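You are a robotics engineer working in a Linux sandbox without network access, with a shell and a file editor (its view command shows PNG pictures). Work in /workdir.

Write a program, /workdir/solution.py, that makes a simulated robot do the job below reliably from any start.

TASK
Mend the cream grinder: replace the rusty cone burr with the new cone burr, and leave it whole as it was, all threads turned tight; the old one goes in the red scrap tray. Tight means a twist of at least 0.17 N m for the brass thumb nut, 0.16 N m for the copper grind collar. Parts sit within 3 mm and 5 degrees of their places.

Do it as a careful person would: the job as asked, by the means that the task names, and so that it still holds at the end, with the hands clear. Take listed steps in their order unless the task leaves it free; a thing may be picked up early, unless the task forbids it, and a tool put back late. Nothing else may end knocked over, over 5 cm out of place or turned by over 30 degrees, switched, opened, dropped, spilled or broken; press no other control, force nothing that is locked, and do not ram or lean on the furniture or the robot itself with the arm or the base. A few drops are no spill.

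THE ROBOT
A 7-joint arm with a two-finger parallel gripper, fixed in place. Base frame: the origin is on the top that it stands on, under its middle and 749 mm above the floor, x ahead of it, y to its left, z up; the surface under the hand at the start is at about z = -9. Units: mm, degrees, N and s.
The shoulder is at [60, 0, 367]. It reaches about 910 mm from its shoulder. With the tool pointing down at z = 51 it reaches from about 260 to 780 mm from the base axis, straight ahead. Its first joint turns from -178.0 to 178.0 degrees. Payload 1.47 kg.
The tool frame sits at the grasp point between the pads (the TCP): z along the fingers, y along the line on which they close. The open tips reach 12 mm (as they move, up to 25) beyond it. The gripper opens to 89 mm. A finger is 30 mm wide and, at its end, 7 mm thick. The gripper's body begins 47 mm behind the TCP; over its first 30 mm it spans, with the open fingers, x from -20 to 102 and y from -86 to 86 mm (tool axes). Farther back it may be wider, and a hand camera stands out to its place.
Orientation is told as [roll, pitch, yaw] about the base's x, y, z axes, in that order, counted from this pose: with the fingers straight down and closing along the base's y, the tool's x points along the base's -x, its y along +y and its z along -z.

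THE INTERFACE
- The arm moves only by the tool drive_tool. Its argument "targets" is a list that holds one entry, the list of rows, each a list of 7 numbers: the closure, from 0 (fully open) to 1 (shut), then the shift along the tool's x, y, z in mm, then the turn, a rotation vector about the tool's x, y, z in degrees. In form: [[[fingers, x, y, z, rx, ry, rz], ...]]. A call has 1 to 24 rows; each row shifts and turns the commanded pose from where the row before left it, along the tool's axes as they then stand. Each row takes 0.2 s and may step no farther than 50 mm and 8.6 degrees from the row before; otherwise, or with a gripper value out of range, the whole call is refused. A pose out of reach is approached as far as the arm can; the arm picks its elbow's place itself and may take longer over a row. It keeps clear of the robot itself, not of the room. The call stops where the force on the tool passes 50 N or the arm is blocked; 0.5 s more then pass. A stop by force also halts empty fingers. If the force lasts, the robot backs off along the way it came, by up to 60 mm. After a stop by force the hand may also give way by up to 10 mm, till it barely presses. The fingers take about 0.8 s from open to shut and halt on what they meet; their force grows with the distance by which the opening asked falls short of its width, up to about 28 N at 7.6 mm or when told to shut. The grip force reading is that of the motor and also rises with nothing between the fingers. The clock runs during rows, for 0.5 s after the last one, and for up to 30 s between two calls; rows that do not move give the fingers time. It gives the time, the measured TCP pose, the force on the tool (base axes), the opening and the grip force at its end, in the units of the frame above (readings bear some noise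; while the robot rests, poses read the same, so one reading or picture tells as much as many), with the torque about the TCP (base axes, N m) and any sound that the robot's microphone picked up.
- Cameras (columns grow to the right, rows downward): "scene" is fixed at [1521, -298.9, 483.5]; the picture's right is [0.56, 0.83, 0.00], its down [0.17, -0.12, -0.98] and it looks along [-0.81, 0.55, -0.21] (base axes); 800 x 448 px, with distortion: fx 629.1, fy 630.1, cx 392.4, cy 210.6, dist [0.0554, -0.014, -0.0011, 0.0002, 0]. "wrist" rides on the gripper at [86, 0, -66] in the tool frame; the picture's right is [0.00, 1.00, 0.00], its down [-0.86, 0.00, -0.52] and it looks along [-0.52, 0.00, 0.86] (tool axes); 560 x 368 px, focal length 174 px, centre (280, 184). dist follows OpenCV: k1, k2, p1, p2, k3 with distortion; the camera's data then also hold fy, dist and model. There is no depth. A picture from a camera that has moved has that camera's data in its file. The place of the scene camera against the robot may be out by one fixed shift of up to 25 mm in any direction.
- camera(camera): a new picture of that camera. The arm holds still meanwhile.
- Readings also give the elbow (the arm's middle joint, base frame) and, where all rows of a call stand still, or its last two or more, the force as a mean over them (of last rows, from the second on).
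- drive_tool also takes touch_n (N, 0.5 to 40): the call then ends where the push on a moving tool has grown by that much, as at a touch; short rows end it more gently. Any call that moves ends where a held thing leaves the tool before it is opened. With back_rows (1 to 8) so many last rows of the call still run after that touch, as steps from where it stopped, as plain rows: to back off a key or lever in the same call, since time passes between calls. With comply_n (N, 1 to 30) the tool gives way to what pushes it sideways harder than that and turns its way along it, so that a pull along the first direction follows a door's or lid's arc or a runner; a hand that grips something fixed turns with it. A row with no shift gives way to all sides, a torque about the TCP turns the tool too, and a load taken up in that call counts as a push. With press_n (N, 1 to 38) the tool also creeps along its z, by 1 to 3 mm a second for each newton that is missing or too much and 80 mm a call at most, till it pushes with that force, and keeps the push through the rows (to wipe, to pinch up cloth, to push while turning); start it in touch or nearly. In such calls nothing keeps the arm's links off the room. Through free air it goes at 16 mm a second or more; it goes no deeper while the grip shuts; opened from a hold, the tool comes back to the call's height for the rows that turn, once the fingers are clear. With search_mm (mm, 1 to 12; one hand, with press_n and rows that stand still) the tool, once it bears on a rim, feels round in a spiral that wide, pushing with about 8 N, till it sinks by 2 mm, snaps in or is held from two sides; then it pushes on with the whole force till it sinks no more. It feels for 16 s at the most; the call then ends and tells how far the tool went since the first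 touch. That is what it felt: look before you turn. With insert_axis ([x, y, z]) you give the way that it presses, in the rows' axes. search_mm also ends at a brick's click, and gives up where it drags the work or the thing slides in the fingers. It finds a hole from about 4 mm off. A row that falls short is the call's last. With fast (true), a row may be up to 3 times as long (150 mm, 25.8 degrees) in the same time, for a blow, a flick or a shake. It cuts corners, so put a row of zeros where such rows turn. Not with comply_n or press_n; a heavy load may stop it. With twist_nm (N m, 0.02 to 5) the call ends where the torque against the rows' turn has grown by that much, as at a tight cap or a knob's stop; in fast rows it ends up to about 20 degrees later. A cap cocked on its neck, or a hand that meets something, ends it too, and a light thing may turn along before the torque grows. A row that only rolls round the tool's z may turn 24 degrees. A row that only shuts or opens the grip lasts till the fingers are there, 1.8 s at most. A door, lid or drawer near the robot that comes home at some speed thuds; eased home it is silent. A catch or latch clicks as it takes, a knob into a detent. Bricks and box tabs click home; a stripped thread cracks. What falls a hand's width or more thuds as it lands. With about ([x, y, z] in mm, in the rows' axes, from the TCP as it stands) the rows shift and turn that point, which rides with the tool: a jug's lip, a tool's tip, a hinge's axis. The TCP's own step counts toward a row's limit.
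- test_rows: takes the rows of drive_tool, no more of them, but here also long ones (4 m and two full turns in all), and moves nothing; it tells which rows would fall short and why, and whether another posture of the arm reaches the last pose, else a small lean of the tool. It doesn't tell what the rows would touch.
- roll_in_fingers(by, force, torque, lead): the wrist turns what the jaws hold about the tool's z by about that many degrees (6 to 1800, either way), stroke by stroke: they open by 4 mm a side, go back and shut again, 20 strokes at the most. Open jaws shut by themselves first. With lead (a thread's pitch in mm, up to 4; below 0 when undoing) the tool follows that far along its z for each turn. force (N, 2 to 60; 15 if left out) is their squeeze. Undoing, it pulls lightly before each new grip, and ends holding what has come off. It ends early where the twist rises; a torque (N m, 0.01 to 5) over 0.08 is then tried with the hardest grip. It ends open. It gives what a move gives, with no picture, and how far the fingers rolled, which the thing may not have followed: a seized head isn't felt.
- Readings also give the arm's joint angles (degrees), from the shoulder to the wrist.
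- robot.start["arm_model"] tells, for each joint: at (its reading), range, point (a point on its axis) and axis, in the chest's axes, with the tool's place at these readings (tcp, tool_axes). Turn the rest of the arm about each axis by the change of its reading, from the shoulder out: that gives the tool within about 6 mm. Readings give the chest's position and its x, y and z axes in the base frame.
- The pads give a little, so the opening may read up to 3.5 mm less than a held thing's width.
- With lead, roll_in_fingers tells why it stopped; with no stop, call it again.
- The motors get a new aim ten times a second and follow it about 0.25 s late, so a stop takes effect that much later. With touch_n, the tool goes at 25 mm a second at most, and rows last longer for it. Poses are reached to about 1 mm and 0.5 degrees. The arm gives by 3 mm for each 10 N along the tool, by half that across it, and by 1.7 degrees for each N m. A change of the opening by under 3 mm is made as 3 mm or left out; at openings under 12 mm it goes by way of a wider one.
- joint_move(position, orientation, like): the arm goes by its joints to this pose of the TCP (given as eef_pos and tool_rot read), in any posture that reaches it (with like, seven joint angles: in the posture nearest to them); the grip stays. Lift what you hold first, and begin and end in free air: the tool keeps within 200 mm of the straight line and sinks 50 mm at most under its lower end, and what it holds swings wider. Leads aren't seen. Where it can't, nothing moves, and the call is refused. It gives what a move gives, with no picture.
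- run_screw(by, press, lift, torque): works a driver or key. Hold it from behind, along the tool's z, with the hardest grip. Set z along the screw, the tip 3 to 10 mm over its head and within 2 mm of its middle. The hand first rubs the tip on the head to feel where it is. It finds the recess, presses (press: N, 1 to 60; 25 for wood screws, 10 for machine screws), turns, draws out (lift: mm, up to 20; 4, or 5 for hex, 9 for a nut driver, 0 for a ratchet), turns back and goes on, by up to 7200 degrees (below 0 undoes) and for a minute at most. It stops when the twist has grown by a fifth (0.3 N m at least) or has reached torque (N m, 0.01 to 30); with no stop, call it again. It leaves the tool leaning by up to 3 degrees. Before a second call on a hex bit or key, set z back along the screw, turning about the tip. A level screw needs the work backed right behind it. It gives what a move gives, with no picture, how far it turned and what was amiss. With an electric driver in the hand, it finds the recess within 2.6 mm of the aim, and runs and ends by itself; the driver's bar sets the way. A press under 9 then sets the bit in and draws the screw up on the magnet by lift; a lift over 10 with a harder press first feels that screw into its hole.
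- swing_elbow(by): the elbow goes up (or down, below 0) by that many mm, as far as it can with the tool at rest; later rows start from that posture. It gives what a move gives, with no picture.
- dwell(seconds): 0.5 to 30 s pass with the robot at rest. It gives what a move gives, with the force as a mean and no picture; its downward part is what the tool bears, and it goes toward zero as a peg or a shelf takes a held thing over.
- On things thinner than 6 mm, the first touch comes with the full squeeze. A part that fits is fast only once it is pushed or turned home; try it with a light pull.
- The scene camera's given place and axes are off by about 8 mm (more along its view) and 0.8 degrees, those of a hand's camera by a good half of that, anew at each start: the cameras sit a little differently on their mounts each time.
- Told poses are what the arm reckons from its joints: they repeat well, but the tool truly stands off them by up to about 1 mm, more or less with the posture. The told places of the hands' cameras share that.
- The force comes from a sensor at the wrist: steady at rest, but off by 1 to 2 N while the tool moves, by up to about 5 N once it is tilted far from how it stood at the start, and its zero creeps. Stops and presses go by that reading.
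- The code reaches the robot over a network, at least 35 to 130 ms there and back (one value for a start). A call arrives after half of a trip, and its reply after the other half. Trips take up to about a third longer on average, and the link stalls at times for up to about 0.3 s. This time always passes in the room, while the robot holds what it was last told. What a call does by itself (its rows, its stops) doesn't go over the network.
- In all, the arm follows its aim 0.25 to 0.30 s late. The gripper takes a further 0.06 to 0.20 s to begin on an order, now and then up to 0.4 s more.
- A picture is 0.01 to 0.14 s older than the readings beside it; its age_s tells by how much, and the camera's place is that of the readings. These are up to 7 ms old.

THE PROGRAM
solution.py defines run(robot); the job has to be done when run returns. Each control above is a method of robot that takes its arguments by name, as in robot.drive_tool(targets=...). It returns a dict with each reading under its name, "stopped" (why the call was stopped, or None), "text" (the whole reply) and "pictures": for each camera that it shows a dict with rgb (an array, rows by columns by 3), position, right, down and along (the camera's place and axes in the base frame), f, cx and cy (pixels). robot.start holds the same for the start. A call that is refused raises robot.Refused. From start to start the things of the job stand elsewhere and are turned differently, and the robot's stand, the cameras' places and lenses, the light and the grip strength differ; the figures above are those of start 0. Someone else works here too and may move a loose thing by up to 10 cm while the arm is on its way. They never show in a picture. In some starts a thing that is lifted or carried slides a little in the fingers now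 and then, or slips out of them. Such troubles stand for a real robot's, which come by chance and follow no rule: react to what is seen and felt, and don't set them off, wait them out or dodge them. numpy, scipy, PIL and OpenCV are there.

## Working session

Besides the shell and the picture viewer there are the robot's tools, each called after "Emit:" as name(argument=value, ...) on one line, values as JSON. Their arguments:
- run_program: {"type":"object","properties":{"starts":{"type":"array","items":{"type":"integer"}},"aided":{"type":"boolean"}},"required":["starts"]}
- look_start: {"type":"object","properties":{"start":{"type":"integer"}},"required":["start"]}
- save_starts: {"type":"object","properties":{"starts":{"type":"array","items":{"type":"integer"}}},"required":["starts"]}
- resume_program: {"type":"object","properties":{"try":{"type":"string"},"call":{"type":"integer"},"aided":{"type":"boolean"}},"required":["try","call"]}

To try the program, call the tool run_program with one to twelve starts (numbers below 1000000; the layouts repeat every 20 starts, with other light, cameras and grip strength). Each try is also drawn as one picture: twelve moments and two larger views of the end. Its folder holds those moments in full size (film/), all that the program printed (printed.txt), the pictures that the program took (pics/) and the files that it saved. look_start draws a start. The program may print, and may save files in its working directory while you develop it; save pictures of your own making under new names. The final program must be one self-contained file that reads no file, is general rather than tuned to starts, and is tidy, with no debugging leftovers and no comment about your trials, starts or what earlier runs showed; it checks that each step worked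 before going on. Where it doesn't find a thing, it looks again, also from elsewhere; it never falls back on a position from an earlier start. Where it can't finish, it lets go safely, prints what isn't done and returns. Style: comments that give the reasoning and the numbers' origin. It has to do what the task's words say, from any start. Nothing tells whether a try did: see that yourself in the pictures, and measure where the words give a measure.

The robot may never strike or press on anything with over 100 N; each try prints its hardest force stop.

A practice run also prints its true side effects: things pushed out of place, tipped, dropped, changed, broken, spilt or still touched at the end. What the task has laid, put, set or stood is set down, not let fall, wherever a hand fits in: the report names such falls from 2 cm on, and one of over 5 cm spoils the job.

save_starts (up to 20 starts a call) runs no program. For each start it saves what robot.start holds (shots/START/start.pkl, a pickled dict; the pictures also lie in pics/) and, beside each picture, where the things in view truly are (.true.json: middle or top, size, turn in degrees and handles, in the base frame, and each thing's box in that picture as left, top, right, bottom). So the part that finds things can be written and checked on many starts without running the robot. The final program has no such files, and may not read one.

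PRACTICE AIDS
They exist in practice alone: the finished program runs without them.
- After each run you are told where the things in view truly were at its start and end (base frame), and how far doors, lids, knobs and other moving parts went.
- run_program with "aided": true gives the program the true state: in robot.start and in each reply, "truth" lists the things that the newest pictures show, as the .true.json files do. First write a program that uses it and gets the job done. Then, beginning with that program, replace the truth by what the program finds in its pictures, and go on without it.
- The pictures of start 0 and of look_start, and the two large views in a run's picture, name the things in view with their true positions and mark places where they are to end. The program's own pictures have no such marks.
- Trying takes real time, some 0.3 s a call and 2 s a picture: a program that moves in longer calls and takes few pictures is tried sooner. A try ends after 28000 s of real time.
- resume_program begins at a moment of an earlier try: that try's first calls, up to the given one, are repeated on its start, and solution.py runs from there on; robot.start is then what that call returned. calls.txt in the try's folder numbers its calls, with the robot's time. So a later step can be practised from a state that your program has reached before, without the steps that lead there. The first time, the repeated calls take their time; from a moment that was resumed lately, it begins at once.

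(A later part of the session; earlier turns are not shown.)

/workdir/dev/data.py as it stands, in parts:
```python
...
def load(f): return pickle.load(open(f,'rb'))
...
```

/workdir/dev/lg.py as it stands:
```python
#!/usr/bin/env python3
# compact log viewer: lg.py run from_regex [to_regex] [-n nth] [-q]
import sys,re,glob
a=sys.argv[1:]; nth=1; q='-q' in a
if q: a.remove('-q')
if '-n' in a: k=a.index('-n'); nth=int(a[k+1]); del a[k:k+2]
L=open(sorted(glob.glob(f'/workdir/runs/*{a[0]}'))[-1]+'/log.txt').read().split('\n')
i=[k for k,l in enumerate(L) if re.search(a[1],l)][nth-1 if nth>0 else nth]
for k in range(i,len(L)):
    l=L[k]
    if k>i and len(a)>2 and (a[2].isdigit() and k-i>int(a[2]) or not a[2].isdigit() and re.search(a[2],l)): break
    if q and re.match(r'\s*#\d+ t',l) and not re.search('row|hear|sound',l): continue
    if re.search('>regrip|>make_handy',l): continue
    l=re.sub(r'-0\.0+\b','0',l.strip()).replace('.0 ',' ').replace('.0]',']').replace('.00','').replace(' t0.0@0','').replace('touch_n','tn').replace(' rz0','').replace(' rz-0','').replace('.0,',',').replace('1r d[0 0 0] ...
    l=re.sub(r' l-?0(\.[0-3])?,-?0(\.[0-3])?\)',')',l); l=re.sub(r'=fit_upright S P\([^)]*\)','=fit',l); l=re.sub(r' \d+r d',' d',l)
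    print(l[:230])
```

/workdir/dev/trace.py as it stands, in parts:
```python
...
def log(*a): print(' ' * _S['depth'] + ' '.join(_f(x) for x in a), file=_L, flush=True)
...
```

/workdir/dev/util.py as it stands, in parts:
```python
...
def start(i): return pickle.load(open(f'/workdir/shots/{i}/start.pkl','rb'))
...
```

Emit:
run_program(starts=[4,8,10,11,12,14,17,19], aided=true)

```text
start 4: the program ran to its end; ended at 486 s after 255 calls; force stops 0; side effects: none; picture: runs/016_start4/film.png
truly, at the start (base frame, mm): cream grinder middle [483.0, 195.0, 85.0], turned -38.0 degrees; new cone burr middle [710.0, 272.0, 21.0], turned -136.0 degrees; dosing hopper middle [495.0, 210.0, 184.0], turned -38.0 degrees; bellows middle [495.0, 210.0, 220.0], turned -38.0 degrees; bellows lid middle [495.0, 210.0, 248.0], turned -38.0 degrees; copper grind collar middle [495.0, 210.0, 154.0], turned -38.0 degrees; red scrap tray top [271.0, 275.0, -2.0], turned -10.0 degrees
truly, at the end (base frame, mm): cream grinder middle [483.0, 195.0, 85.0], turned -38.0 degrees; new cone burr middle [677.0, 51.0, 9.0], turned 135.0 degrees; ring burr middle [495.0, 210.0, 149.0], turned -38.0 degrees; dosing hopper middle [575.0, 56.0, 16.0], turned -57.0 degrees; bellows middle [412.0, 362.0, 15.0], turned -18.0 degrees; bellows lid middle [641.0, 128.0, 8.0], turned -51.0 degrees; brass thumb nut middle [495.0, 210.0, 172.0], turned -38.0 degrees; copper grind collar middle [495.0, 210.0, 160.0], turned 2.0 degrees; rusty cone burr middle [495.0, 210.0, 151.0], turned -38.0 degrees; red scrap tray top [271.0, 275.0, -2.0], turned -10.0 degrees
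Trying again: the fingers missed the bellows.
Trying again: the copper grind collar slipped out of the fingers.
Trying again: the grinder is not as it was left.
Trying again: the grinder is not as it was left.
Giving up: the grinder is not as it was left.
Not done: take off the copper grind collar; take off the ring burr; take off the brass thumb nut; put the rusty cone burr in the scrap tray; fit the new cone burr; fit the brass thumb nut; fit the ring burr; fit the copper grind collar; fit the dosing hopper; fit the bellows; fit the bellows lid; see that the rusty cone burr is still in the tray.

start 8: the program ran to its end; ended at 1266 s after 607 calls; force stops 0; side effects: none; picture: runs/016_start8/film.png
truly, at the start (base frame, mm): cream grinder middle [584.0, -44.0, 90.0], turned -45.0 degrees; new cone burr middle [806.0, -161.0, 19.0], turned -106.0 degrees; dosing hopper middle [597.0, -31.0, 190.0], turned -45.0 degrees; bellows middle [597.0, -31.0, 225.0], turned -45.0 degrees; bellows lid middle [597.0, -31.0, 254.0], turned -45.0 degrees; copper grind collar middle [597.0, -31.0, 159.0], turned -45.0 degrees; red scrap tray top [433.0, 145.0, 3.0], turned -35.0 degrees
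truly, at the end (base frame, mm): cream grinder middle [584.0, -44.0, 90.0], turned -45.0 degrees; new cone burr middle [597.0, -30.0, 156.0], turned -77.0 degrees; ring burr middle [598.0, -31.0, 154.0], turned -44.0 degrees; dosing hopper middle [417.0, -192.0, 26.0], turned 20.0 degrees; bellows middle [420.0, -47.0, 20.0], turned 94.0 degrees; bellows lid middle [642.0, -202.0, 14.0], turned -61.0 degrees; brass thumb nut middle [597.0, -30.0, 178.0], turned -25.0 degrees; copper grind collar middle [597.0, -30.0, 159.0], turned -1.0 degrees; rusty cone burr middle [433.0, 149.0, 18.0], turned -20.0 degrees; red scrap tray top [433.0, 145.0, 3.0], turned -35.0 degrees; spare part card middle [769.0, -104.0, 11.0], turned -43.0 degrees
Trying again: the bellows slipped out of the fingers.
Trying again: the grinder is not as it was left.
Trying again: the grinder is not as it was left.
Giving up: the grinder is not as it was left.
Not done: fit the bellows; fit the bellows lid; see that the rusty cone burr is still in the tray.

start 10: the program ran to its end; ended at 963 s after 489 calls; force stops 0; side effects: none; picture: runs/016_start10/film.png
truly, at the start (base frame, mm): cream grinder middle [465.0, 227.0, 83.0], turned -38.0 degrees; new cone burr middle [741.0, 162.0, 4.0], turned 13.0 degrees; dosing hopper middle [477.0, 242.0, 183.0], turned -38.0 degrees; bellows middle [477.0, 242.0, 218.0], turned -38.0 degrees; bellows lid middle [477.0, 242.0, 247.0], turned -38.0 degrees; copper grind collar middle [477.0, 242.0, 152.0], turned -38.0 degrees; red scrap tray top [278.0, 260.0, -4.0], turned -23.0 degrees
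truly, at the end (base frame, mm): cream grinder middle [465.0, 227.0, 83.0], turned -38.0 degrees; dosing hopper middle [478.0, 242.0, 183.0], turned 60.0 degrees; bellows middle [477.0, 242.0, 218.0], turned 172.0 degrees; bellows lid middle [477.0, 242.0, 247.0], turned 52.0 degrees; copper grind collar middle [477.0, 242.0, 152.0], turned 11.0 degrees; rusty cone burr middle [280.0, 260.0, 11.0], turned -18.0 degrees; red scrap tray top [278.0, 260.0, -4.0], turned -23.0 degrees; red scrap tray middle [278.0, 260.0, 5.0], turned -23.0 degrees
Trying again: the bellows slipped out of the fingers.
Trying again: the bellows slipped out of the fingers.
The grinder is mended.

start 11: the program ran to its end; ended at 916 s after 493 calls; force stops 0; side effects: none; picture: runs/016_start11/film.png
truly, at the start (base frame, mm): cream grinder middle [379.0, 299.0, 88.0], turned -3.0 degrees; new cone burr middle [693.0, 353.0, 9.0], turned -13.0 degrees; dosing hopper middle [380.0, 318.0, 187.0], turned -3.0 degrees; bellows middle [380.0, 318.0, 223.0], turned -3.0 degrees; bellows lid middle [380.0, 318.0, 251.0], turned -3.0 degrees; copper grind collar middle [380.0, 318.0, 157.0], turned -3.0 degrees; red scrap tray top [153.0, 356.0, 1.0], turned -35.0 degrees
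truly, at the end (base frame, mm): cream grinder middle [379.0, 299.0, 88.0], turned -3.0 degrees; dosing hopper middle [379.0, 318.0, 187.0], turned 82.0 degrees; bellows middle [379.0, 319.0, 223.0], turned 88.0 degrees; bellows lid middle [380.0, 319.0, 251.0], turned 84.0 degrees; copper grind collar middle [380.0, 318.0, 157.0], turned 45.0 degrees; rusty cone burr middle [152.0, 355.0, 16.0], turned 28.0 degrees; red scrap tray top [153.0, 356.0, 1.0], turned -35.0 degrees
The grinder is mended.

start 12: the program ran to its end; ended at 1023 s after 513 calls; force stops 0; side effects: none; picture: runs/016_start12/film.png
truly, at the start (base frame, mm): cream grinder middle [430.0, 261.0, 88.0], turned -10.0 degrees; new cone burr middle [611.0, 287.0, 9.0], turned -76.0 degrees; dosing hopper middle [433.0, 279.0, 188.0], turned -10.0 degrees; bellows middle [433.0, 279.0, 223.0], turned -10.0 degrees; bellows lid middle [433.0, 279.0, 252.0], turned -10.0 degrees; copper grind collar middle [433.0, 279.0, 157.0], turned -10.0 degrees; red scrap tray top [247.0, 402.0, 1.0], turned -1.0 degrees; red scrap tray middle [247.0, 402.0, 10.0], turned -1.0 degrees
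truly, at the end (base frame, mm): cream grinder middle [430.0, 261.0, 88.0], turned -10.0 degrees; dosing hopper middle [433.0, 280.0, 188.0], turned 79.0 degrees; bellows middle [433.0, 280.0, 223.0], turned 74.0 degrees; bellows lid middle [434.0, 280.0, 252.0], turned 80.0 degrees; copper grind collar middle [433.0, 280.0, 157.0], turned 39.0 degrees; rusty cone burr middle [248.0, 401.0, 16.0], turned 18.0 degrees; red scrap tray top [247.0, 402.0, 1.0], turned -1.0 degrees
truly, parts that move: brown cake box right side turns from 90 (shut) to 0 (open) degrees: 0 at the start, 0 to 0 on the way, 0 at the end; brown cake box right front ear turns from 90 (shut) to 0 (open) degrees: -0 at the start, -0 to -0 on the way, -0 at the end
Trying again: the ring burr slipped out of the fingers.
The grinder is mended.

start 14: the program ran to its end; ended at 986 s after 269 calls; force stops 0; side effects: burr collar on the floor; picture: runs/016_start14/film.png
truly, at the start (base frame, mm): cream grinder middle [481.0, 149.0, 83.0], turned -103.0 degrees; new cone burr middle [400.0, -175.0, 4.0], turned -4.0 degrees; dosing hopper middle [500.0, 144.0, 182.0], turned -103.0 degrees; bellows middle [500.0, 144.0, 218.0], turned -103.0 degrees; bellows lid middle [500.0, 144.0, 246.0], turned -103.0 degrees; copper grind collar middle [500.0, 144.0, 152.0], turned -103.0 degrees; red scrap tray top [709.0, 229.0, -4.0], turned -124.0 degrees
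truly, at the end (base frame, mm): cream grinder middle [481.0, 149.0, 83.0], turned -103.0 degrees; new cone burr middle [538.0, 380.0, 7.0], turned -164.0 degrees; ring burr middle [500.0, 144.0, 147.0], turned -103.0 degrees; dosing hopper middle [448.0, 315.0, 14.0], turned -83.0 degrees; bellows middle [652.0, 81.0, 13.0], turned -114.0 degrees; bellows lid middle [568.0, 296.0, 6.0], turned -91.0 degrees; brass thumb nut middle [500.0, 144.0, 170.0], turned -103.0 degrees; copper grind collar middle [-175.0, 1702.0, -719.0], turned 86.0 degrees; rusty cone burr middle [500.0, 144.0, 149.0], turned -103.0 degrees
Trying again: there is nothing to bear the new cone burr.
Trying again: the copper grind collar slipped out of the fingers.
Trying again: the copper grind collar is nowhere to be seen.
Trying again: the copper grind collar is nowhere to be seen.
Giving up: the copper grind collar is nowhere to be seen.
Not done: take off the copper grind collar; take off the ring burr; take off the brass thumb nut; put the rusty cone burr in the scrap tray; fit the new cone burr; fit the brass thumb nut; fit the ring burr; fit the copper grind collar; fit the dosing hopper; fit the bellows; fit the bellows lid; see that the rusty cone burr is still in the tray.

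start 17: the program ran to its end; ended at 1100 s after 667 calls; force stops 0; side effects: none; picture: runs/016_start17/film.png
truly, at the start (base frame, mm): cream grinder middle [508.0, -201.0, 84.0], turned -102.0 degrees; new cone burr middle [692.0, -400.0, 20.0], turned -71.0 degrees; dosing hopper middle [527.0, -205.0, 183.0], turned -102.0 degrees; bellows middle [527.0, -205.0, 219.0], turned -102.0 degrees; bellows lid middle [527.0, -205.0, 247.0], turned -102.0 degrees; copper grind collar middle [527.0, -205.0, 153.0], turned -102.0 degrees; red scrap tray top [483.0, 38.0, -3.0], turned -76.0 degrees
truly, at the end (base frame, mm): cream grinder middle [508.0, -201.0, 84.0], turned -102.0 degrees; new cone burr middle [487.0, -444.0, 8.0], turned -69.0 degrees; ring burr middle [547.0, -378.0, 4.0], turned -37.0 degrees; dosing hopper middle [367.0, -288.0, 15.0], turned -122.0 degrees; bellows middle [619.0, -60.0, 14.0], turned -85.0 degrees; bellows lid middle [457.0, -359.0, 7.0], turned -120.0 degrees; brass thumb nut middle [336.0, -180.0, -1.0], turned 135.0 degrees; copper grind collar middle [385.0, -90.0, 10.0], turned 166.0 degrees; rusty cone burr middle [485.0, 40.0, 12.0], turned -72.0 degrees; red scrap tray top [483.0, 38.0, -3.0], turned -76.0 degrees
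Trying again: the new cone burr cannot be got hold of.
Trying again: the new cone burr cannot be got hold of.
Trying again: the new cone burr cannot be got hold of.
Giving up: the new cone burr cannot be got hold of.
Not done: fit the new cone burr; fit the brass thumb nut; fit the ring burr; fit the copper grind collar; fit the dosing hopper; fit the bellows; fit the bellows lid; see that the rusty cone burr is still in the tray.

start 19: the program ran to its end; ended at 924 s after 483 calls; force stops 0; side effects: none; picture: runs/016_start19/film.png
truly, at the start (base frame, mm): cream grinder middle [412.0, 292.0, 91.0], turned 43.0 degrees; new cone burr middle [550.0, 528.0, 12.0], turned -141.0 degrees; dosing hopper middle [399.0, 306.0, 190.0], turned 43.0 degrees; bellows middle [399.0, 306.0, 226.0], turned 43.0 degrees; bellows lid middle [399.0, 306.0, 254.0], turned 43.0 degrees; copper grind collar middle [399.0, 306.0, 160.0], turned 43.0 degrees
truly, at the end (base frame, mm): cream grinder middle [412.0, 292.0, 91.0], turned 43.0 degrees; dosing hopper middle [399.0, 307.0, 190.0], turned 130.0 degrees; bellows middle [399.0, 306.0, 226.0], turned 133.0 degrees; bellows lid middle [399.0, 306.0, 254.0], turned 133.0 degrees; copper grind collar middle [399.0, 306.0, 160.0], turned 86.0 degrees; rusty cone burr middle [196.0, 463.0, 19.0], turned 75.0 degrees; red scrap tray top [199.0, 463.0, 4.0], turned 17.0 degrees
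Trying again: the new cone burr cannot be reached.
The grinder is mended.
```

```bash
cd /workdir; dev/lg.py 016_start4 '^>take_off bellows' 14 | grep -v '^>'; grep -n -B8 -A32 -m1 'collar slipped' runs/016_start4/log.txt | cut -c1-210 | sed 's/^[0-9]*[-:] *//; s/l-\?0\.[0-9],-\?0\.[0-9]//' | grep -v ' pic [0-9]* \(find\|exam\)\|rz-\?115'
```

```text
#60 t139 d[-116.6 -121.9 -195.8] rz-13 | [495.3 209.4 267.8] H(25.5) F [0.5 0.3 -0.1] T0 o81.5
#61 pic 19 over_grinder
=fit_upright -> (P([495.3 209.1 135.7]), 0.69)
=sight_grinder True [495.3 209 -6.3] 322
#62 t141 d[0 0.1 21.1] tn=6 | [495.9 209.5 247] H(25.5) F [0.3 0.5 -0.4] T0 o81.5
#63 t142 d[-0.8 0.2 5] tn=5 | [495.1 209 242] H(25.5) F [0.4 0.3 -0.1] T0 o81.5
#64 t144 | [494.9 208.8 241] H(25.5) F [0.2 0.3 0.5] T0 o61.6
#65 t145 | [494.8 208.7 241.9] H(25.5) F [0.2 0.4 0.1] T0 o82.8
#66 t146 d[0 0 -45] | [495.2 209.1 286.7] H(25.5) F [0.2 0.5 0.1] T-0.01 o82.8
!!shut_on Trouble('the fingers missed the bellows')
#110 t218 1r d[0.0 0.0 0.0] rz0 | [495.7 209.4 175.2] H(165.8 ) F [0.4 -0.2 0.0] T0.00 o70.9    
#111 t222 13r d[0.0 0.0 0.2] rz280 | [496.1 209.9 175.1] H(-114.2 ) F [0.5 0.3 -0.1] T0.01 o70.9    q[75, 24, -51, 123, 28, 44, 119]
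#112 t223 1r d[0.0 0.0 0.0] rz0 | [495.8 209.9 175.2] H(-114.2 ) F [0.3 0.5 -0.1] T0.00 o58.7    q[75, 24, -51, 123, 28, 44, 119]
=shut_on P([1.1 0.0 33.7] t179.8@180) None 27.30
#113 t226 12r d[0.0 0.0 -1.6] rz-280 | [495.6 209.2 176.5] H(166.1 ) F [1.7 -1.5 -0.7] T0.00 o58.7  true[495.0, 210.0, 160.0] tilt0 yaw3 
#114 t228 7r d[0.0 0.0 -6.0] rz0 touch_n=4 | [495.5 210.0 182.2] H(165.9 ) F [0.2 0.3 -1.1] T0.00 o58.7  true[494.0, 211.0, 166.0] tilt0 yaw3 
=comes_away -> True 
#115 t230 6r d[0.0 0.0 -55.2] rz0 | [495.8 210.0 222.6] H(165.9 ) F [0.9 0.9 -0.4] T0.01 o0.0 row 5: the held thing left the tool true[495.0, 210.0, 160.0] tilt0 yaw2 
!!take_off Trouble('the copper grind collar slipped out of the fingers')
>take_off collar
>make_handy collar
>find collar
#116 t232 5r d[-14.4 -4.1 -16.1] rz25 | [507.4 200.5 238.8] H(140.8 ) F [0.3 0.7 -0.2] T0.00 o88.7    
=resting_places collar -> ((0.64, P([495.5 209.1 143.0] t0.2@-161)), (0.26, P([502.1 212.3 145.4] t17.0@-157)), (0.23, P([488.6 200.7 147.3] t18.7@54)), (0.23, P([499.6 197.8 146.3] t19.9@107)) ..28) 43s
>examine collar [495.4 209.1 160.0]
#122 t271 3r d[0.9 0.3 -65.4] rz0 | [494.9 223.6 244.4] H(-89.3 ) F [0.4 0.4 -0.3] T0.00 o88.7    
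=resting_places collar -> ((0.65, P([495.5 209.0 142.4] t0.5@-134)), (0.65, P([495.5 209.0 142.5] t0.3@-126)), (0.65, P([495.5 209.1 142.5] t0.6@-113)), (0.34, P([489.9 203.1 143.5] t13.6@48)) ..28) 8s
>make_handy collar
>over_grinder collar
#128 t292 24r d[-0.1 -6.6 24.9] rz191 | [498.3 206.6 220.4] H(-50.8 ) F [0.5 0.4 0.2] T0.00 o82.8    q[64, 14, -40, 122, 12, 48, 67]
#129 t294 9r d[-2.7 2.2 8.3] rz64 | [495.6 208.9 211.7] H(-114.6 ) F [0.5 0.2 -0.4] T0.00 o82.8    q[73, 17, -49, 122, 18, 47, 127]
#130 pic 31 over_grinder
=fit_upright -> (P([496.6 211.3 135.7] t0.0@0), 0.32) 
=sight_grinder False [495.5 209.1 -6.3] 322.50
>follow_grinder
#131 t296 5r d[-14.4 4.1 -77.3] rz-25 | [494.9 224.3 289.4] H(-89.4 ) F [0.5 0.5 0.0] T-0.01 o88.7    q[73, 8, -48, 116, 7, 58, 110]
#132 pic 32 follow_grinder
#134 pic 33 follow_grinder
#136 pic 34 follow_grinder
```

```bash
cd /workdir; cat > dev/ctx.sh <<'E'
#!/bin/bash
# ctx.sh run regex before after
grep -B$3 -A$4 -m${5:-1} "$2" /workdir/runs/$1/log.txt | sed 's/^ *//; s/ l-\?0\.[0-9],-\?0\.[0-9]//; s/\.0\b//g; s/-0 /0 /g; s/ [0-9]*r d/ d/; s/touch_n/tn/; s/ rz-\?0//; s/ t0@0//; s/  *q\[.*//' | grep -v '^>regrip\|^>make_h\|^>insert\|^>offer\|^>grip\|rz-\?115' | cut -c1-190
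E
chmod +x dev/ctx.sh; dev/ctx.sh 016_start8 'bellows slipped' 14 0; echo; dev/ctx.sh 016_start10 'bellows slipped' 6 0 2; echo; dev/ctx.sh 016_start14 'collar slipped' 6 0; echo; dev/ctx.sh 016_start14 'nothing to bear' 12 0
```

```text
#418 t799 d[-0.4 -0.1 5] tn=5 | [419.1 -47.4 41.2] H(-37.6) F [-0.3 0 -0.4] T0.02 o82    
#419 t801 d[0 0 0] | [419.1 -47.3 41.4] H(-37.6) F [-0.1 0.2 -0.1] T0.02 o54    
=shut_on P([-0.3 0 42.7] t179.9@180) None 1.80
#420 t802 d[0 0 -25] | [418.6 -47.1 65.8] H(-37.6) F [0 0 -1.3] T0.02 o53.6  true[419, -47, 45] tilt0  
#421 t807 d[121.2 78.7 -213] rz-124 | [594.1 -85.1 278.8] H(86.5) F [-0.1 0.1 -0.8] T0.02 o53.6  true[595, -85, 257] tilt0  
#422 pic 53 offer
=sight_held P([-0.3 0 42.7] t179.9@180) 1.00 0.68
=fit_upright -> (P([597.1 -31.1 140.5]), 0.74) 
=sight_grinder True [597 -31.1 -1.5] 314.67
#423 t809 d[54.3 0 0] | [596.9 -30.5 279.3] H(86.8) F [-0.1 0 -0.9] T0.02 o53.6  true[598, -30, 258] tilt0  
#424 t810 d[0 0 19.9] tn=4.00 | [597 -30.4 258.6] H(86.8) F [-0.1 0 -1] T0.02 o53.6  true[598, -30, 237] tilt0  
#425 t813 d[-0.4 0 22] tn=3.00 | [597.6 -30.4 246.5] H(86.8) F [-0.1 0.2 0] T0.02 o54 row 10: the held thing left the tool true[598, -30, 225] tilt0  
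!!insert Trouble('the bellows slipped out of the fingers')

#413 t758 d[0.5 0.3 20.6] tn=6 | [366.3 370 40.2] H(50.6) F [-0.2 0.1 -0.1] T0.00 o81.8    
#414 t760 d[-1 -0.5 5] tn=5 | [365 369 34.9] H(50.6) F [-0.4 0.1 0.1] T0.00 o81.8    
#415 t761 d[0 0 0] | [365.1 369.5 35.6] H(50.4) F [-0.5 0.1 0.5] T-0.01 o54.1    
=shut_on P([0.7 0 42.3] t179.9@180) None 2.10
#416 t763 d[0 0 -25] | [365.3 369 59.9] H(50.4) F [-0.3 0.2 0.1] T0.00 o52.8 row 3: the held thing left the tool true[353, 386, 23] tilt40  
!!fit Trouble('the bellows slipped out of the fingers')
--
=sight_held P([-0.7 0 42.6] t180@-0) 1.00 0.62
=fit_upright -> (P([477.4 240.4 134.4]), 0.72) 
=sight_grinder True [477.4 240.6 -7.5] 322.42
#437 t831 d[54.2 -0.1 0] | [476.7 240.7 272.8] H(119.9) F [-0.3 0.1 -0.6] T-0.01 o53.5  true[476, 242, 251] tilt1
#438 t832 d[0 0 20.2] tn=4.00 | [477.1 241.1 253.1] H(119.9) F [-0.2 0.2 -0.5] T-0.01 o53.5  true[477, 242, 232] tilt1
#439 t835 d[0.1 0 22] tn=3.00 | [477.1 241.4 239.2] H(119.9) F [-0.5 0.4 -0.2] T-0.01 o53.5 row 11: the held thing left the tool true[477, 242, 218] tilt0
!!insert Trouble('the bellows slipped out of the fingers')

#139 t288 d[0 0 -1.6] rz-280 | [500.4 144.1 174.8] H(158.3) F [0.3 -0.1 0.2] T0.01 o58.8  true[500, 144, 158] tilt0 yaw-64
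#140 t290 d[0 0 -6] tn=4 | [499.8 144.1 180.7] H(158.2) F [0.2 0.1 -0.8] T0.00 o58.8  true[500, 144, 164] tilt0 yaw-65
=comes_away -> True 
#141 t292 d[0 0 -55] | [500 143.5 236.2] H(158.2) F [0 -0.1 -1.2] T0.00 o58.8  true[500, 144, 219] tilt0 yaw-65
>park
#142 t297 d[102.4 -111.9 170] rz116 | [320.6 234.2 142.2] H(41.8) F [0 0 0.2] T0.00 o0 row 18: the held thing left the tool heard: thud true[53, 298, 23] tilt117 yaw63
!!park Trouble('the copper grind collar slipped out of the fingers')

>shift new
#47 t117 d[34.6 2.8 18.7] rz18 | [302.1 296 56.1] H(-80.9 l9.2,1.7) F [0 0 0.2] T0.00 o37.6
#48 t119 d[4.7 0 28.8] tn=4.00 | [301.8 296.2 26.6] H(-80.8 l9.1,1.7) F [0.2 -0.1 0.3] T0.02 o37.6
#49 t120 d[1.1 0 5.9] tn=3.00 | [301.9 296 20.7] H(-80.8 l9.1,1.7) F [-0.1 -0.1 0.2] T0.01 o37.6
#50 t122 d[0 0 0] | [302.1 296 20.8] H(-80.8 l9.1,1.7) F [0.2 -0.1 0.5] T-0.01 o20.4
=shut_on P([-30.6 0 19.4] t89.9@-0) None 28.10
#51 t123 d[-4.2 0 -25.2] | [302 295.3 45.9] H(-80.9 l9.1,1.8) F [-0.2 -0.1 -0.9] T0.00 o20.4  true[298, 314, 29] tilt99
>set_down [289.2 327.3 35.5] H(-6.1 l-6.4,-59.7)
#52 t127 d[-105.2 -12.5 -57] rz-79 | [293.6 316.1 135.8] H(-34.2 l-0.8,-36.8) F [0.1 0.3 -1.3] T-0.01 o19.9  out of reach, approached as far as the arm can: row 12 (row 12: the arm would mee
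#53 t130 d[-57.1 23.7 73.6] tn=4.00 | [291.7 321.6 88.1] H(-34.2 l-0.8,-36.7) F [-0.2 0.3 -0.9] T-0.02 o19.9  out of reach, approached as far as the arm can: row 11 (row 11: the arm would me
#54 t135 d[-21.8 10.2 29.4] tn=3.00 | [291.5 321.6 86.8] H(-34.2 l-0.8,-36.7) F [-0.2 0.3 -1.1] T-0.02 o19.9  true[292, 330, 62] tilt57
#55 t139 d[-15.4 7.2 20.8] tn=3.00 | [291.5 321.6 86.8] H(-34.2 l-0.8,-36.7) F [-0.3 0.3 -1.1] T0.00 o19.9  true[292, 330, 62] tilt57
!!set_down Trouble('there is nothing to bear the new cone burr')
```

```bash
cd /workdir; grep -m2 'out of reach' runs/016_start14/log.txt | cut -c120-500; dev/ctx.sh 016_start8 'bellows slipped' 0 42 | grep -v 'pic'; echo;  dev/ctx.sh 016_start17 '^>fit new' 0 30 | grep -v pic; echo; dev/ctx.sh 016_start19 'cannot be reached' 8 50 | grep -v 'pic\|tn='
```

```text
out of reach, approached as far as the arm can: row 12 (row 12: the arm would meet the robot's body; short by 2.0 mm and 7.0 degrees) true[294.0, 325.0, 111.0] tilt57  q[-41, -24, 105, 152, -56, 12, 157]
 o19.9  out of reach, approached as far as the arm can: row 11 (row 11: the arm would meet the robot's body; short by 5.0 mm and 0.0 degrees) true[292.0, 330.0, 63.0] tilt57  q[-56, -33, 121, 146, -68, 7, 174]
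!!insert Trouble('the bellows slipped out of the fingers')
>fit bellows
>find bellows
#426 t816 d[29.1 -162.8 22.4] rz-25 | [475.8 -36.9 176.2] H(111.8 l-2.1,-36) F [0.3 -0.2 -0.9] T0.05 o88.8    
=resting_places bellows -> ((0.18, P([589.9 29.8 139.7] t0.1@60)), (0.17, P([533.5 -73.8 27.3] t90.7@-70)), (0.17, P([526.9 -36.9 38.8] t85.2@-137)), (0.15, P([599.7 27.7 140.3] t2.1@125)) .
#432 t860 d[-145.3 -287.5 118.8] rz-1 | [795.9 -15.2 180] H(-117.3 l-0.3,-11.8) F [-0.3 0.1 -0.4] T0.03 o88.8    
=resting_places bellows -> ((0.14, P([825.8 103.3 18.8] t54.5@128)), (0.09, P([688.4 -76.5 22.3] t61.9@135)), (0.08, P([795.9 45.6 182] t87.3@-19)), (0.07, P([836 107.5 16.5] t51@147)) ..24)
#438 t901 d[199.6 51.5 -12.2] rz-17 | [721.4 156.9 183.9] H(129.4) F [0.1 0.2 -0.4] T0.02 o88.8
=resting_places bellows -> ((0.19, P([628.5 35.3 18.9] t59.1@-134)), (0.16, P([630.2 46 21.9] t64.1@-127)), (0.15, P([613.2 51.8 20.6] t59@-132)), (0.14, P([588 43.3 26.6] t87.2@-51)) ..24) 
#444 t940 d[30 230.4 0.2] rz-7 | [483.2 182.3 183.8] H(-93) F [0 -0.1 -0.4] T0.01 o88.8    
=resting_places bellows -> ((0.26, P([571.8 39.3 24.1] t64.8@-46)), (0.24, P([609.4 42.3 29.1] t90.7@-135)), (0.18, P([590.9 1.1 37.9] t88.1@44)), (0.17, P([570.9 35.9 22.8] t63.4@-53)) ..24
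>examine bellows [585.1 25.7 33.1]
#450 t980 d[-139 -67.2 19.4] rz19 | [532.7 10.2 167.5] H(117.8 l1.3,-24) F [-0.3 0 -0.7] T0.02 o88.8    
=resting_places bellows -> ((0.16, P([587.7 16.5 26.5] t88.4@142)), (0.14, P([554.7 41.3 27.9] t92.1@-36)), (0.14, P([590.3 18.9 26.4] t90.8@154)), (0.14, P([560.2 13.9 34.4] t57.6@-46)) ..2
#456 t997 d[145.1 169.8 33.6] rz8 | [375.3 -17.1 183.8] H(-120.7) F [-0.1 0.1 -0.5] T0.03 o88.8

>fit new
>take_loose new
#198 t394 d[-260.8 306.9 -136.5] rz159 | [499.1 -420.3 219.6] H(-38.2) F [0.2 0 -0.4] T0.01 o44
#199 t395 d[5.7 26.1 160] rz8 | [495.2 -427.4 219.3] H(-40.6) F [0.1 -0.2 -0.1] T0.01 o44  out of reach, approached as far as the arm can: row 1 (row 1: joint 1 at its end (1 is at the shoul
=fit_upright -> (P([486.3 -443.8 -6.7]), 0.74) 
#201 t396 d[4.2 17.7 160.6] rz6 | [494.3 -430 179.6] H(-41.6) F [0.4 0 -0.1] T0.03 o44  out of reach, approached as far as the arm can: row 2 (row 2: joint 1 at its end (1 is at the shoulder
=fit_upright -> (P([486.7 -443.8 -6.7]), 0.74) 
#203 t397 d[3.8 15 120.9] rz5 | [494.9 -431 160] H(-42.1) F [0 0 -0.8] T0.02 o44  out of reach, approached as far as the arm can: row 1 (row 1: joint 1 at its end (1 is at the shoulder); sho
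=fit_upright -> (P([486.7 -443.7 -6.7]), 0.72) 
#205 t398 d[2.7 14.6 101.3] rz4 | [494.8 -431.7 146.8] H(-42.6) F [0.3 0 -0.3] T0.01 o44  out of reach, approached as far as the arm can: row 1 (row 1: joint 1 at its end (1 is at the should
=fit_upright -> (P([486.9 -443.6 -6.7]), 0.66) 
#207 t399 d[2.3 13.9 88.1] rz4 | [494.5 -431.9 136.3] H(-42.6) F [0.2 0 -0.2] T0.02 o44  out of reach, approached as far as the arm can: row 1 (row 1: joint 1 at its end (1 is at the shoulde
=fit_upright -> (P([486.9 -443.9 -6.7]), 0.69) 
#209 t400 d[2.6 13.7 77.6] rz4 | [494.8 -432.6 126.9] H(-43.1) F [0.3 0 -0.1] T0.01 o44  out of reach, approached as far as the arm can: row 1 (row 1: joint 1 at its end (1 is at the shoulde
=fit_upright -> (P([487 -443.5 -6.7]), 0.71) 
>find new
#211 t402 d[-14.4 19.4 -51.3] rz-112 | [496 -432.4 138.1] H(-17) F [0.1 0 -0.2] T0.01 o88.8  out of reach, approached as far as the arm can: row 5 (row 5: joint 1 at its end (1 is at the sho
#213 t404 d[-16.5 9.7 -40.3] rz29 | [476.6 -433.5 178.9] H(-46.3) F [0.3 0.2 -0.1] T0.01 o88.8
=resting_places new -> ((0.69, P([486.9 -443.1 -6.7] t1.4@-115)), (0.29, P([450.1 -353.8 7.1] t64.8@25)), (0.28, P([465.5 -375.8 7.3] t65.7@40)), (0.28, P([374.1 -302.3 10.1] t106.2@162)) ..

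#24 t63 d[-94.5 18.1 102.5] rz-28 | [538.5 539.2 81.4] H(-47.8) F [0.1 0 0.2] T-0.01 o88.7    
#26 t66 d[1.3 19.6 0] rz-95 | [537.6 516.5 81.2] H(47.5) F [0.3 -0.3 0] T-0.01 o88.7    
#28 t70 d[1.4 19.7 -0] rz-95 | [560.4 519 81.4] H(142.3) F [0.3 -0.3 0] T-0.01 o88.7    
=resting_places new -> ((0.50, P([558.7 517.1 14] t98.1@131)), (0.47, P([558.8 517.1 14.2] t98@133)), (0.44, P([559.1 517.4 14.4] t98.8@135)), (0.30, P([561.9 520.8 12.6] t96.3@141)) ..22) 3
>shift new
!!shift OutOfReach('the new cone burr cannot be reached')
>fetch new
>find new
#30 t77 d[-14.7 -2.5 -103.5] rz1 | [570.4 507.9 184.5] H(141.2) F [0.4 0.1 -0.2] T-0.02 o88.7    
#32 t80 d[1.3 -19.6 -0.1] rz95 | [548.2 506.5 184.5] H(45.8) F [0.5 0 0.1] T-0.01 o88.7    
#34 t84 d[1.3 -19.5 -0.1] rz95 | [548.9 528.4 185.2] H(-49) F [0.5 0 0.2] T-0.01 o88.7    
=resting_places new -> ((0.51, P([559.5 517.5 14.4] t98.5@133)), (0.51, P([559.3 517.5 14.9] t98.7@133)), (0.50, P([559.7 517.7 14.5] t98.7@135)), (0.31, P([563.3 521.7 14.9] t99.6@139)) ..2
>examine new [549.3 528.4 12.1]
#36 t108 d[-14.7 -0.1 102.8] rz-1 | [538.9 539.4 81.4] H(-47.9) F [0 0 0.2] T-0.02 o88.7    
#38 t111 d[1.5 19.5 -0.3] rz-95 | [539.2 517.8 81.3] H(47.3) F [0.3 -0.2 0.1] T-0.01 o88.7    
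#40 t115 d[1.2 19.5 -0.3] rz-95 | [561.5 518.8 81.6] H(142.1) F [0 -0.3 -0.7] T-0.01 o88.7    
=resting_places new -> ((0.49, P([558.8 516.9 14.7] t98.1@133)), (0.46, P([559.2 517.1 14.9] t98.8@135)), (0.28, P([562.8 521.6 15.4] t98.1@140)), (0.23, P([561.6 519 15.3] t98.8@125)) ..21)
>shift new
#42 t121 d[0.8 -9.7 11] rz10 | [556 511.8 69.9] H(132.3 l-3.1,-23.4) F [0.1 -0.4 -0.2] T0.02 o48.4    
#45 t126 d[0 0 0] | [555.7 512 35] H(132.4 l-3.1,-23.4) F [0.1 -0.3 0.2] T0.01 o30.4    
=shut_on P([8 0 19.1] t100.1@0) None 27.60
#46 t128 d[-11.1 9.3 -33.4] | [555 511.7 71.1] H(132.4 l-3.1,-23.4) F [0 -0.2 -0.8] T0.01 o30.4  true[549, 527, 48] tilt100  
>set_down [317.2 568.2 36.2] H(-70.4 l18.8,6.7)
#47 t133 d[-61.6 -103 -49.8] rz183 | [344 566.5 88.3] H(-46.9 l16.5,3.7) F [0 -0.4 -0.9] T-0.01 o30.4  true[358, 556, 66] tilt96  
#48 t135 d[-8.3 21 24.6] rz24 | [317.3 567.8 64.5] H(-70.1 l18.8,6.7) F [0.2 0 -0.7] T0.02 o30.4  true[323, 554, 40] tilt102  
#51 t140 d[0 0 0] | [317.4 567.9 36.9] H(-70.6 l18.8,6.6) F [0.1 -0.1 0.1] T0.00 o64.8    
#52 t141 d[-12 0 -32.9] | [317.2 568.1 72] H(-70.6 l18.8,6.6) F [0.2 -0.1 -0.2] T0.00 o64.8    
>examine new [322.8 553.8 13]
#53 t142 d[-2.1 -0.6 -10.8] | [317.9 568.6 82.8] H(-70.5) F [0.5 0.1 0.3] T-0.01 o88.7    
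#55 t147 d[1.5 21.8 -0.1] rz-135 | [316.3 540.6 82.6] H(64.4) F [0.5 -0.2 0.1] T-0.01 o88.7    
=resting_places new -> ((0.41, P([320.8 568.6 15.2] t100.2@-71)), (0.26, P([324.1 566.4 15.2] t93.7@-84)), (0.25, P([315.5 566.7 14.1] t97.1@-58)), (0.23, P([332.5 532.8 15.3] t99@110)) ..12
>shift new
#59 t159 d[-2.5 2 -11] rz181 | [332.4 537.9 93.2] H(-1 l9.7,0.8) F [0.4 -0.1 -0.1] T0.00 o38.1    
#60 t162 d[5.8 0.7 29.4] rz71 | [331.8 537 63.4] H(-71.4 l9.7,3.6) F [0.1 -0.2 0] T-0.01 o38.1    
#63 t166 d[0 0 0] | [331.3 536.7 28.7] H(-71.4 l9.7,3.6) F [0.2 -0.3 0.3] T0.00 o20.5    
=shut_on P([-30.5 0 19.1] t90.1@-0) None 28.10
#64 t168 d[-4.4 0 -24.6] | [332.1 536.5 53.6] H(-71.4 l9.6,3.5) F [0.1 -0.1 -1] T-0.01 o20.5  true[326, 555, 37] tilt99  
>set_down [318.6 545.4 43.4] H(64.6 l54.2,-25.7)
#65 t173 d[-7.6 -10.8 -12.4] rz-140 | [318.1 546.4 71.4] H(64.4 l54,-25.9) F [0.2 -0.4 -1.1] T0.04 o20.5  true[321, 555, 48] tilt28  
```

```bash
cd /workdir; for s in 11 12 19; do dev/lg.py 016_start$s '^>fit bellows' '^>fit lid' | grep 'tn=3\|shut_on\|sits'; done; for s in 11 19; do for p in nut collar; do dev/lg.py 016_start$s "^>fit $p" '^>' | grep -o 'rz-\?3 .* T-\?[0-9.]*\|shut_on' | sed 's/|.* T/:/; s/rz3 :/ /; s/rz-3 :/ -:/; s/shut_on/|/' | tr -d '\n'; echo; done; done; cp solution.py /tmp/sol_prev.py; cat > solution.py <<'E'
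import numpy as np
def run(robot):
    def show(o):
        t=[(x['name'][:7],x['centre'],x.get('tilt')) for x in o.get('truth',[]) if x['name'] in('bellows','dosing hopper')]
        print(np.round(o['eef_pos'],1),o['ft_force'],o['opening'],o['gripper_force'],(o['stopped'] or '')[:50],t)
    show(robot.drive_tool(targets=[[[1,0.02,-0.02,1.57,0,0,0]]*7]))
    for k in range(9):
        o=robot.drive_tool(targets=[[[1,0,0,0.4,0,0,0]]*2]); show(o)
        if o['opening']>45: break
E
```

```text
=shut_on P([-0.4 0 43.3] t179.8@0) None 2.70
#461 t855 d[0.1 0 22] tn=3 | [378.4 319.1 245.2] H(135.2) F [-0.5 -0.6 0.8] T0.02 o53.6 row 10: touch true[379, 319, 223] tilt0
=sits_right True 0.75 [0.4 -0.3 -1.7] 0.27
=shut_on P([-0.1 0 42.2] t180.0@180) None 2.60
#481 t963 d[-0.3 -0.8 22] tn=3 | [432.6 280.3 245.5] H(126.9) F [-0.3 0.5 0.7] T0.01 o53.2 row 11: touch true[433, 280, 223] tilt0  q[-38, 24, 80, 123, -29, 55, -68]
=sits_right True 0.86 [0.3 -0.3 -1.3] 0.14
=shut_on P([-0.1 0 43] t180.0@0) None 2.20
#451 t865 d[0.3 -0.1 22] tn=3 | [398.9 305.5 248.2] H(132.2) F [0.4 -0.2 -0.3] T0.01 o53.9 row 11: touch true[399, 306, 226] tilt1
=sits_right True 0.86 [0 -0.3 -0.6] 0.23
||||||||| 0.18 0.06 0.18 0.13 -0.02 -0.05 -0.01 -0.14 0.19 0.19 0.24 0.32| -:-0.08 -:-0.02 -:-0.02 -:0.06 -:-0.09 -:-0.32 -:-0.13 -:-0.19 -:-0.13 -:-0.09 -:-0.06 -:-0.03 -:0.01 -:0 -:0.02 -:-0.01| 0.04 -0.01 0.02 0.01 0.04 0.09 0.05 0.17 0.11 0.26 0.33
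||||| 0.16 0.18 0.22 0.25| -:-0.19 -:-0.17 -:-0.13 -:-0.10 -:-0.07 -:-0.02 -:-0.03 -:-0.02 -:-0.02 -:-0.02 -:-0.01 -:-0.02 -:-0.03 -:-0.03 -:-0.02 -:-0.02| 0.04 0.03 0.03 0.04 0.02 0.05 0.04 0.04 0.04 0.05 0.08 0.11 0.14 0.17 0.22 0.25 0.28
||||||||| -0.06 -0.04 0.09 0.06 0.12 0.13 0.25 0.16 0.25| -:-0.14 -:-0.12 -:-0.10 -:-0.02 -:-0.03 -:0.03 -:0.11 -:-0.03 -:-0.25 -:-0.14 -:-0.12 -:-0.06 -:-0.04 -:-0.07 -:-0.02 -:-0.03| 0.02 0.05 0.09 0.11 0.13 0.20 0.21 0.29
||||| 0.19 0.21 0.26| -:-0.19 -:-0.16 -:-0.11 -:-0.07 -:-0.05 -:-0.01 -:0 -:-0.02 -:-0.02 -:-0.02 -:-0.02 -:0 -:0 -:-0.01 -:-0.01 -:-0.03| 0.02 0.04 0.04 0.03 0.02 0.05 0.02 0.03 0.04 0.03 0.07 0.11 0.13 0.18 0.20 0.23 0.28
```

Emit:
resume_program(try="014_start4", call=379, aided=true)

```text
start 4: the program ran to its end; ended at 783 s after 10 calls; force stops 1, the hardest at 50 N; side effects: burr bellows is still touched; picture: runs/017_start4/film.png
truly, at the start (base frame, mm): cream grinder middle [483.0, 195.0, 85.0], turned -38.0 degrees; new cone burr middle [710.0, 272.0, 21.0], turned -136.0 degrees; dosing hopper middle [495.0, 210.0, 184.0], turned -38.0 degrees; bellows middle [495.0, 210.0, 220.0], turned -38.0 degrees; bellows lid middle [495.0, 210.0, 248.0], turned -38.0 degrees; copper grind collar middle [495.0, 210.0, 154.0], turned -38.0 degrees; red scrap tray top [271.0, 275.0, -2.0], turned -10.0 degrees
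truly, at the end (base frame, mm): cream grinder middle [483.0, 195.0, 85.0], turned -38.0 degrees; dosing hopper middle [496.0, 210.0, 184.0], turned -38.0 degrees; bellows middle [497.0, 210.0, 220.0], turned -36.0 degrees; bellows lid middle [641.0, 129.0, 8.0], turned -50.0 degrees; copper grind collar middle [495.0, 210.0, 154.0], turned 4.0 degrees; rusty cone burr middle [272.0, 276.0, 13.0], turned -15.0 degrees; red scrap tray top [271.0, 275.0, -2.0], turned -10.0 degrees; spare part card middle [711.0, 232.0, 6.0], turned -8.0 degrees; red scrap tray middle [271.0, 275.0, 6.0], turned -10.0 degrees; red t-shirt middle [506.0, 544.0, 16.0], its own corners (two of the hem, then the upper outer ends) [[522.0, 492.0, -3.0], [500.0, 549.0, -5.0], [571.0, 569.0, -5.0], [386.0, 516.0, -5.0]], the middle of its top edge [477.0, 594.0, -4.0], 22% lying open; grinder leaflet middle [841.0, 445.0, 126.0], turned -16.0 degrees
[496.8 208.8 247.4] [0.5, 0.0, -0.2] 40.5 22.3  [('dosing ', [496.0, 210.0, 184.0], 0), ('bellows', [496.0, 210.0, 222.0], 0)]
[496.7 209.  245.7] [0.2, -0.1, -0.1] 40.5 22.1  [('dosing ', [496.0, 210.0, 184.0], 0), ('bellows', [496.0, 210.0, 221.0], 0)]
[496.7 209.  245.9] [0.2, -0.1, -0.1] 40.5 21.9  [('dosing ', [496.0, 210.0, 184.0], 0), ('bellows', [496.0, 210.0, 221.0], 0)]
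[496.8 208.9 245.1] [0.5, -0.1, 0.5] 40.5 21.9  [('dosing ', [496.0, 210.0, 184.0], 0), ('bellows', [496.0, 210.0, 220.0], 0)]
[496.8 208.9 245.1] [-0.4, -0.4, 2.7] 40.5 22.5  [('dosing ', [496.0, 210.0, 184.0], 0), ('bellows', [496.0, 210.0, 220.0], 0)]
[496.9 208.9 245.1] [-1.4, -0.6, 4.8] 40.5 22.7  [('dosing ', [496.0, 210.0, 184.0], 0), ('bellows', [496.0, 210.0, 220.0], 0)]
[496.9 208.9 245.1] [-1.2, -0.6, 5.0] 40.5 22.3  [('dosing ', [496.0, 210.0, 184.0], 0), ('bellows', [496.0, 210.0, 220.0], 0)]
[497.  209.  245.1] [-2.2, -1.0, 6.8] 40.9 22.8  [('dosing ', [496.0, 210.0, 184.0], 0), ('bellows', [496.0, 210.0, 220.0], 0)]
[497.1 209.1 245.1] [-3.3, -1.4, 8.7] 40.9 22.9  [('dosing ', [496.0, 210.0, 184.0], 0), ('bellows', [497.0, 210.0, 220.0], 0)]
[497.2 209.2 245.1] [-4.3, -1.8, 10.5] 40.9 22.7  [('dosing ', [496.0, 210.0, 184.0], 0), ('bellows', [497.0, 210.0, 220.0], 0)]
```

```bash
cd /workdir; cp /tmp/sol_prev.py solution.py; for s in 17 14; do grep 'q\[' runs/016_start$s/log.txt | sed -n 's/^ *\(#[0-9]*\) .*| \(\[[^]]*\]\) H(\([^)]*\)).*\(q\[.*\)/\1 \2 \3 \4/p' | awk 'BEGIN{p=999}{split($0,a,"q\\[");split(a[2],q,", "); if (q[3]-p>14||p-q[3]>14){print; p=q[3]}}' | head -16; echo; done; python -c "
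import pickle;s=pickle.load(open('runs/016_start17/start.pkl','rb'));print(s['arm_model']['range'])"; for d in runs/01[46]_*; do echo -n "$(grep -o 'q\[.*' $d/log.txt | awk -F', ' '{v=$3<0?-$3:$3; if(v>m)m=v}END{print m+0}') "; done
```

```text
#22 [682.1 -368.0 175.4] 85.6 l-5.8,-10.5 q[-54, 59, 40, 66, -41, 55, -97]
#109 [337.5 -76.9 65.4] -15.4 l-0.3,-0.4 q[-146, -15, 144, 160, 53, 10, -38]
#116 [527.4 -205.6 209.6] -102.4 l0.0,0.2 q[-140, -43, 106, 113, 48, 62, 46]
#122 [507.2 -347.6 67.5] -38.0 l-0.1,-0.3 q[-172, -61, 124, 100, 62, 54, -35]
#129 [527.3 -206.5 219.7] -163.7 l0.2,-0.2 q[-136, -72, 86, 110, 72, 87, 96]
#134 [527.1 -204.9 194.1] 116.5 l0.2,-0.0 q[-143, -40, 111, 114, 45, 58, -171]
#137 [526.2 -205.3 193.6] -164.0 l-0.2,-0.1 q[-136, -74, 88, 112, 74, 85, 96]
#139 [527.1 -205.2 194.3] 116.5 l0.0,-0.1 q[-142, -40, 110, 114, 46, 58, -171]
#142 [526.5 -205.8 194.2] -164.0 l-0.0,-0.2 q[-136, -74, 88, 112, 75, 85, 95]
#144 [527.7 -206.3 195.0] 116.3 l0.0,-0.3 q[-142, -41, 110, 114, 46, 58, -171]
#147 [526.3 -205.5 195.5] -164.0 l-0.1,-0.1 q[-136, -73, 88, 112, 74, 85, 95]
#149 [527.6 -206.1 196.5] 116.4 l0.0,-0.3 q[-142, -41, 109, 114, 47, 58, -172]
#152 [526.3 -205.3 195.4] -164.1 l-0.2,-0.1 q[-136, -74, 88, 112, 75, 85, 95]
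#154 [527.5 -205.8 196.4] 116.6 l0.1,-0.3 q[-142, -41, 109, 114, 47, 58, -172]
#157 [526.7 -206.1 196.4] -163.8 l-0.2,-0.2 q[-136, -74, 88, 111, 75, 86, 95]
#159 [527.5 -205.9 197.4] 116.6 l-0.1,-0.3 q[-141, -42, 109, 114, 47, 59, -172]

#30 [396.6 -164.2 54.8] 111.0 l5.5,2.2 q[-77, 32, 42, 140, -44, 26, -108]
#35 [295.9 328.2 92.4] 97.8 l0.1,-0.1 q[-98, -18, 155, 142, 20, 21, -58]
#43 [289.5 302.5 76.2] 52.7 l0.1,0.0 q[-76, -25, 136, 143, 47, 23, -34]
#52 [293.6 316.1 135.8] -34.2 l-0.8,-36.8 q[-41, -24, 105, 152, -56, 12, 157]
#53 [291.7 321.6 88.1] -34.2 l-0.8,-36.7 q[-56, -33, 121, 146, -68, 7, 174]
#56 [514.9 283.8 66.6] 31.8 l0.3,-0.1 q[-141, -37, 173, 112, 7, 30, -5]
#60 [558.2 311.0 27.2] 32.3 l-0.0,-0.1 q[-127, -53, 156, 95, 30, 37, -19]
#68 [529.0 373.4 61.8] 38.4 l37.5,-46.9 q[-86, -65, 129, 118, 175, 42, -125]
#73 [552.2 374.3 79.0] 153.3 l0.0,-0.0 q[-94, -96, 89, 83, 96, 90, -151]
#79 [499.5 144.4 296.7] 18.2 l-0.3,0.1 q[-87, -68, 74, 115, 63, 93, -44]
#85 [524.8 271.3 74.5] 30.4 l-0.2,-0.1 q[-89, -83, 101, 105, 86, 77, -43]
#92 [499.8 144.2 265.1] 18.1 l0.0,-0.0 q[-86, -70, 77, 118, 66, 90, -45]
#98 [602.0 73.6 74.4] 7.6 l0.0,-0.0 q[-113, -81, 102, 103, 84, 75, -42]
#105 [500.1 144.1 232.1] 18.2 l-0.2,-0.1 q[-86, -70, 82, 120, 69, 86, -46]
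#111 [409.1 283.9 76.3] 38.7 l0.2,-0.1 q[-66, -80, 100, 125, 88, 76, -50]
#118 [500.3 144.2 209.1] -122.1 l0.1,-0.2 q[-88, -81, 80, 121, 77, 93, 91]

[[-175.0, 175.0], [-116.0, 118.0], [-175.0, 175.0], [-3.0, 181.0], [-175.0, 175.0], [-95.0, 178.0], [-175.0, 175.0]]
112 109 163 59 67 81 158 55 147 66 157 157 156 173 148 76 65 113 
```

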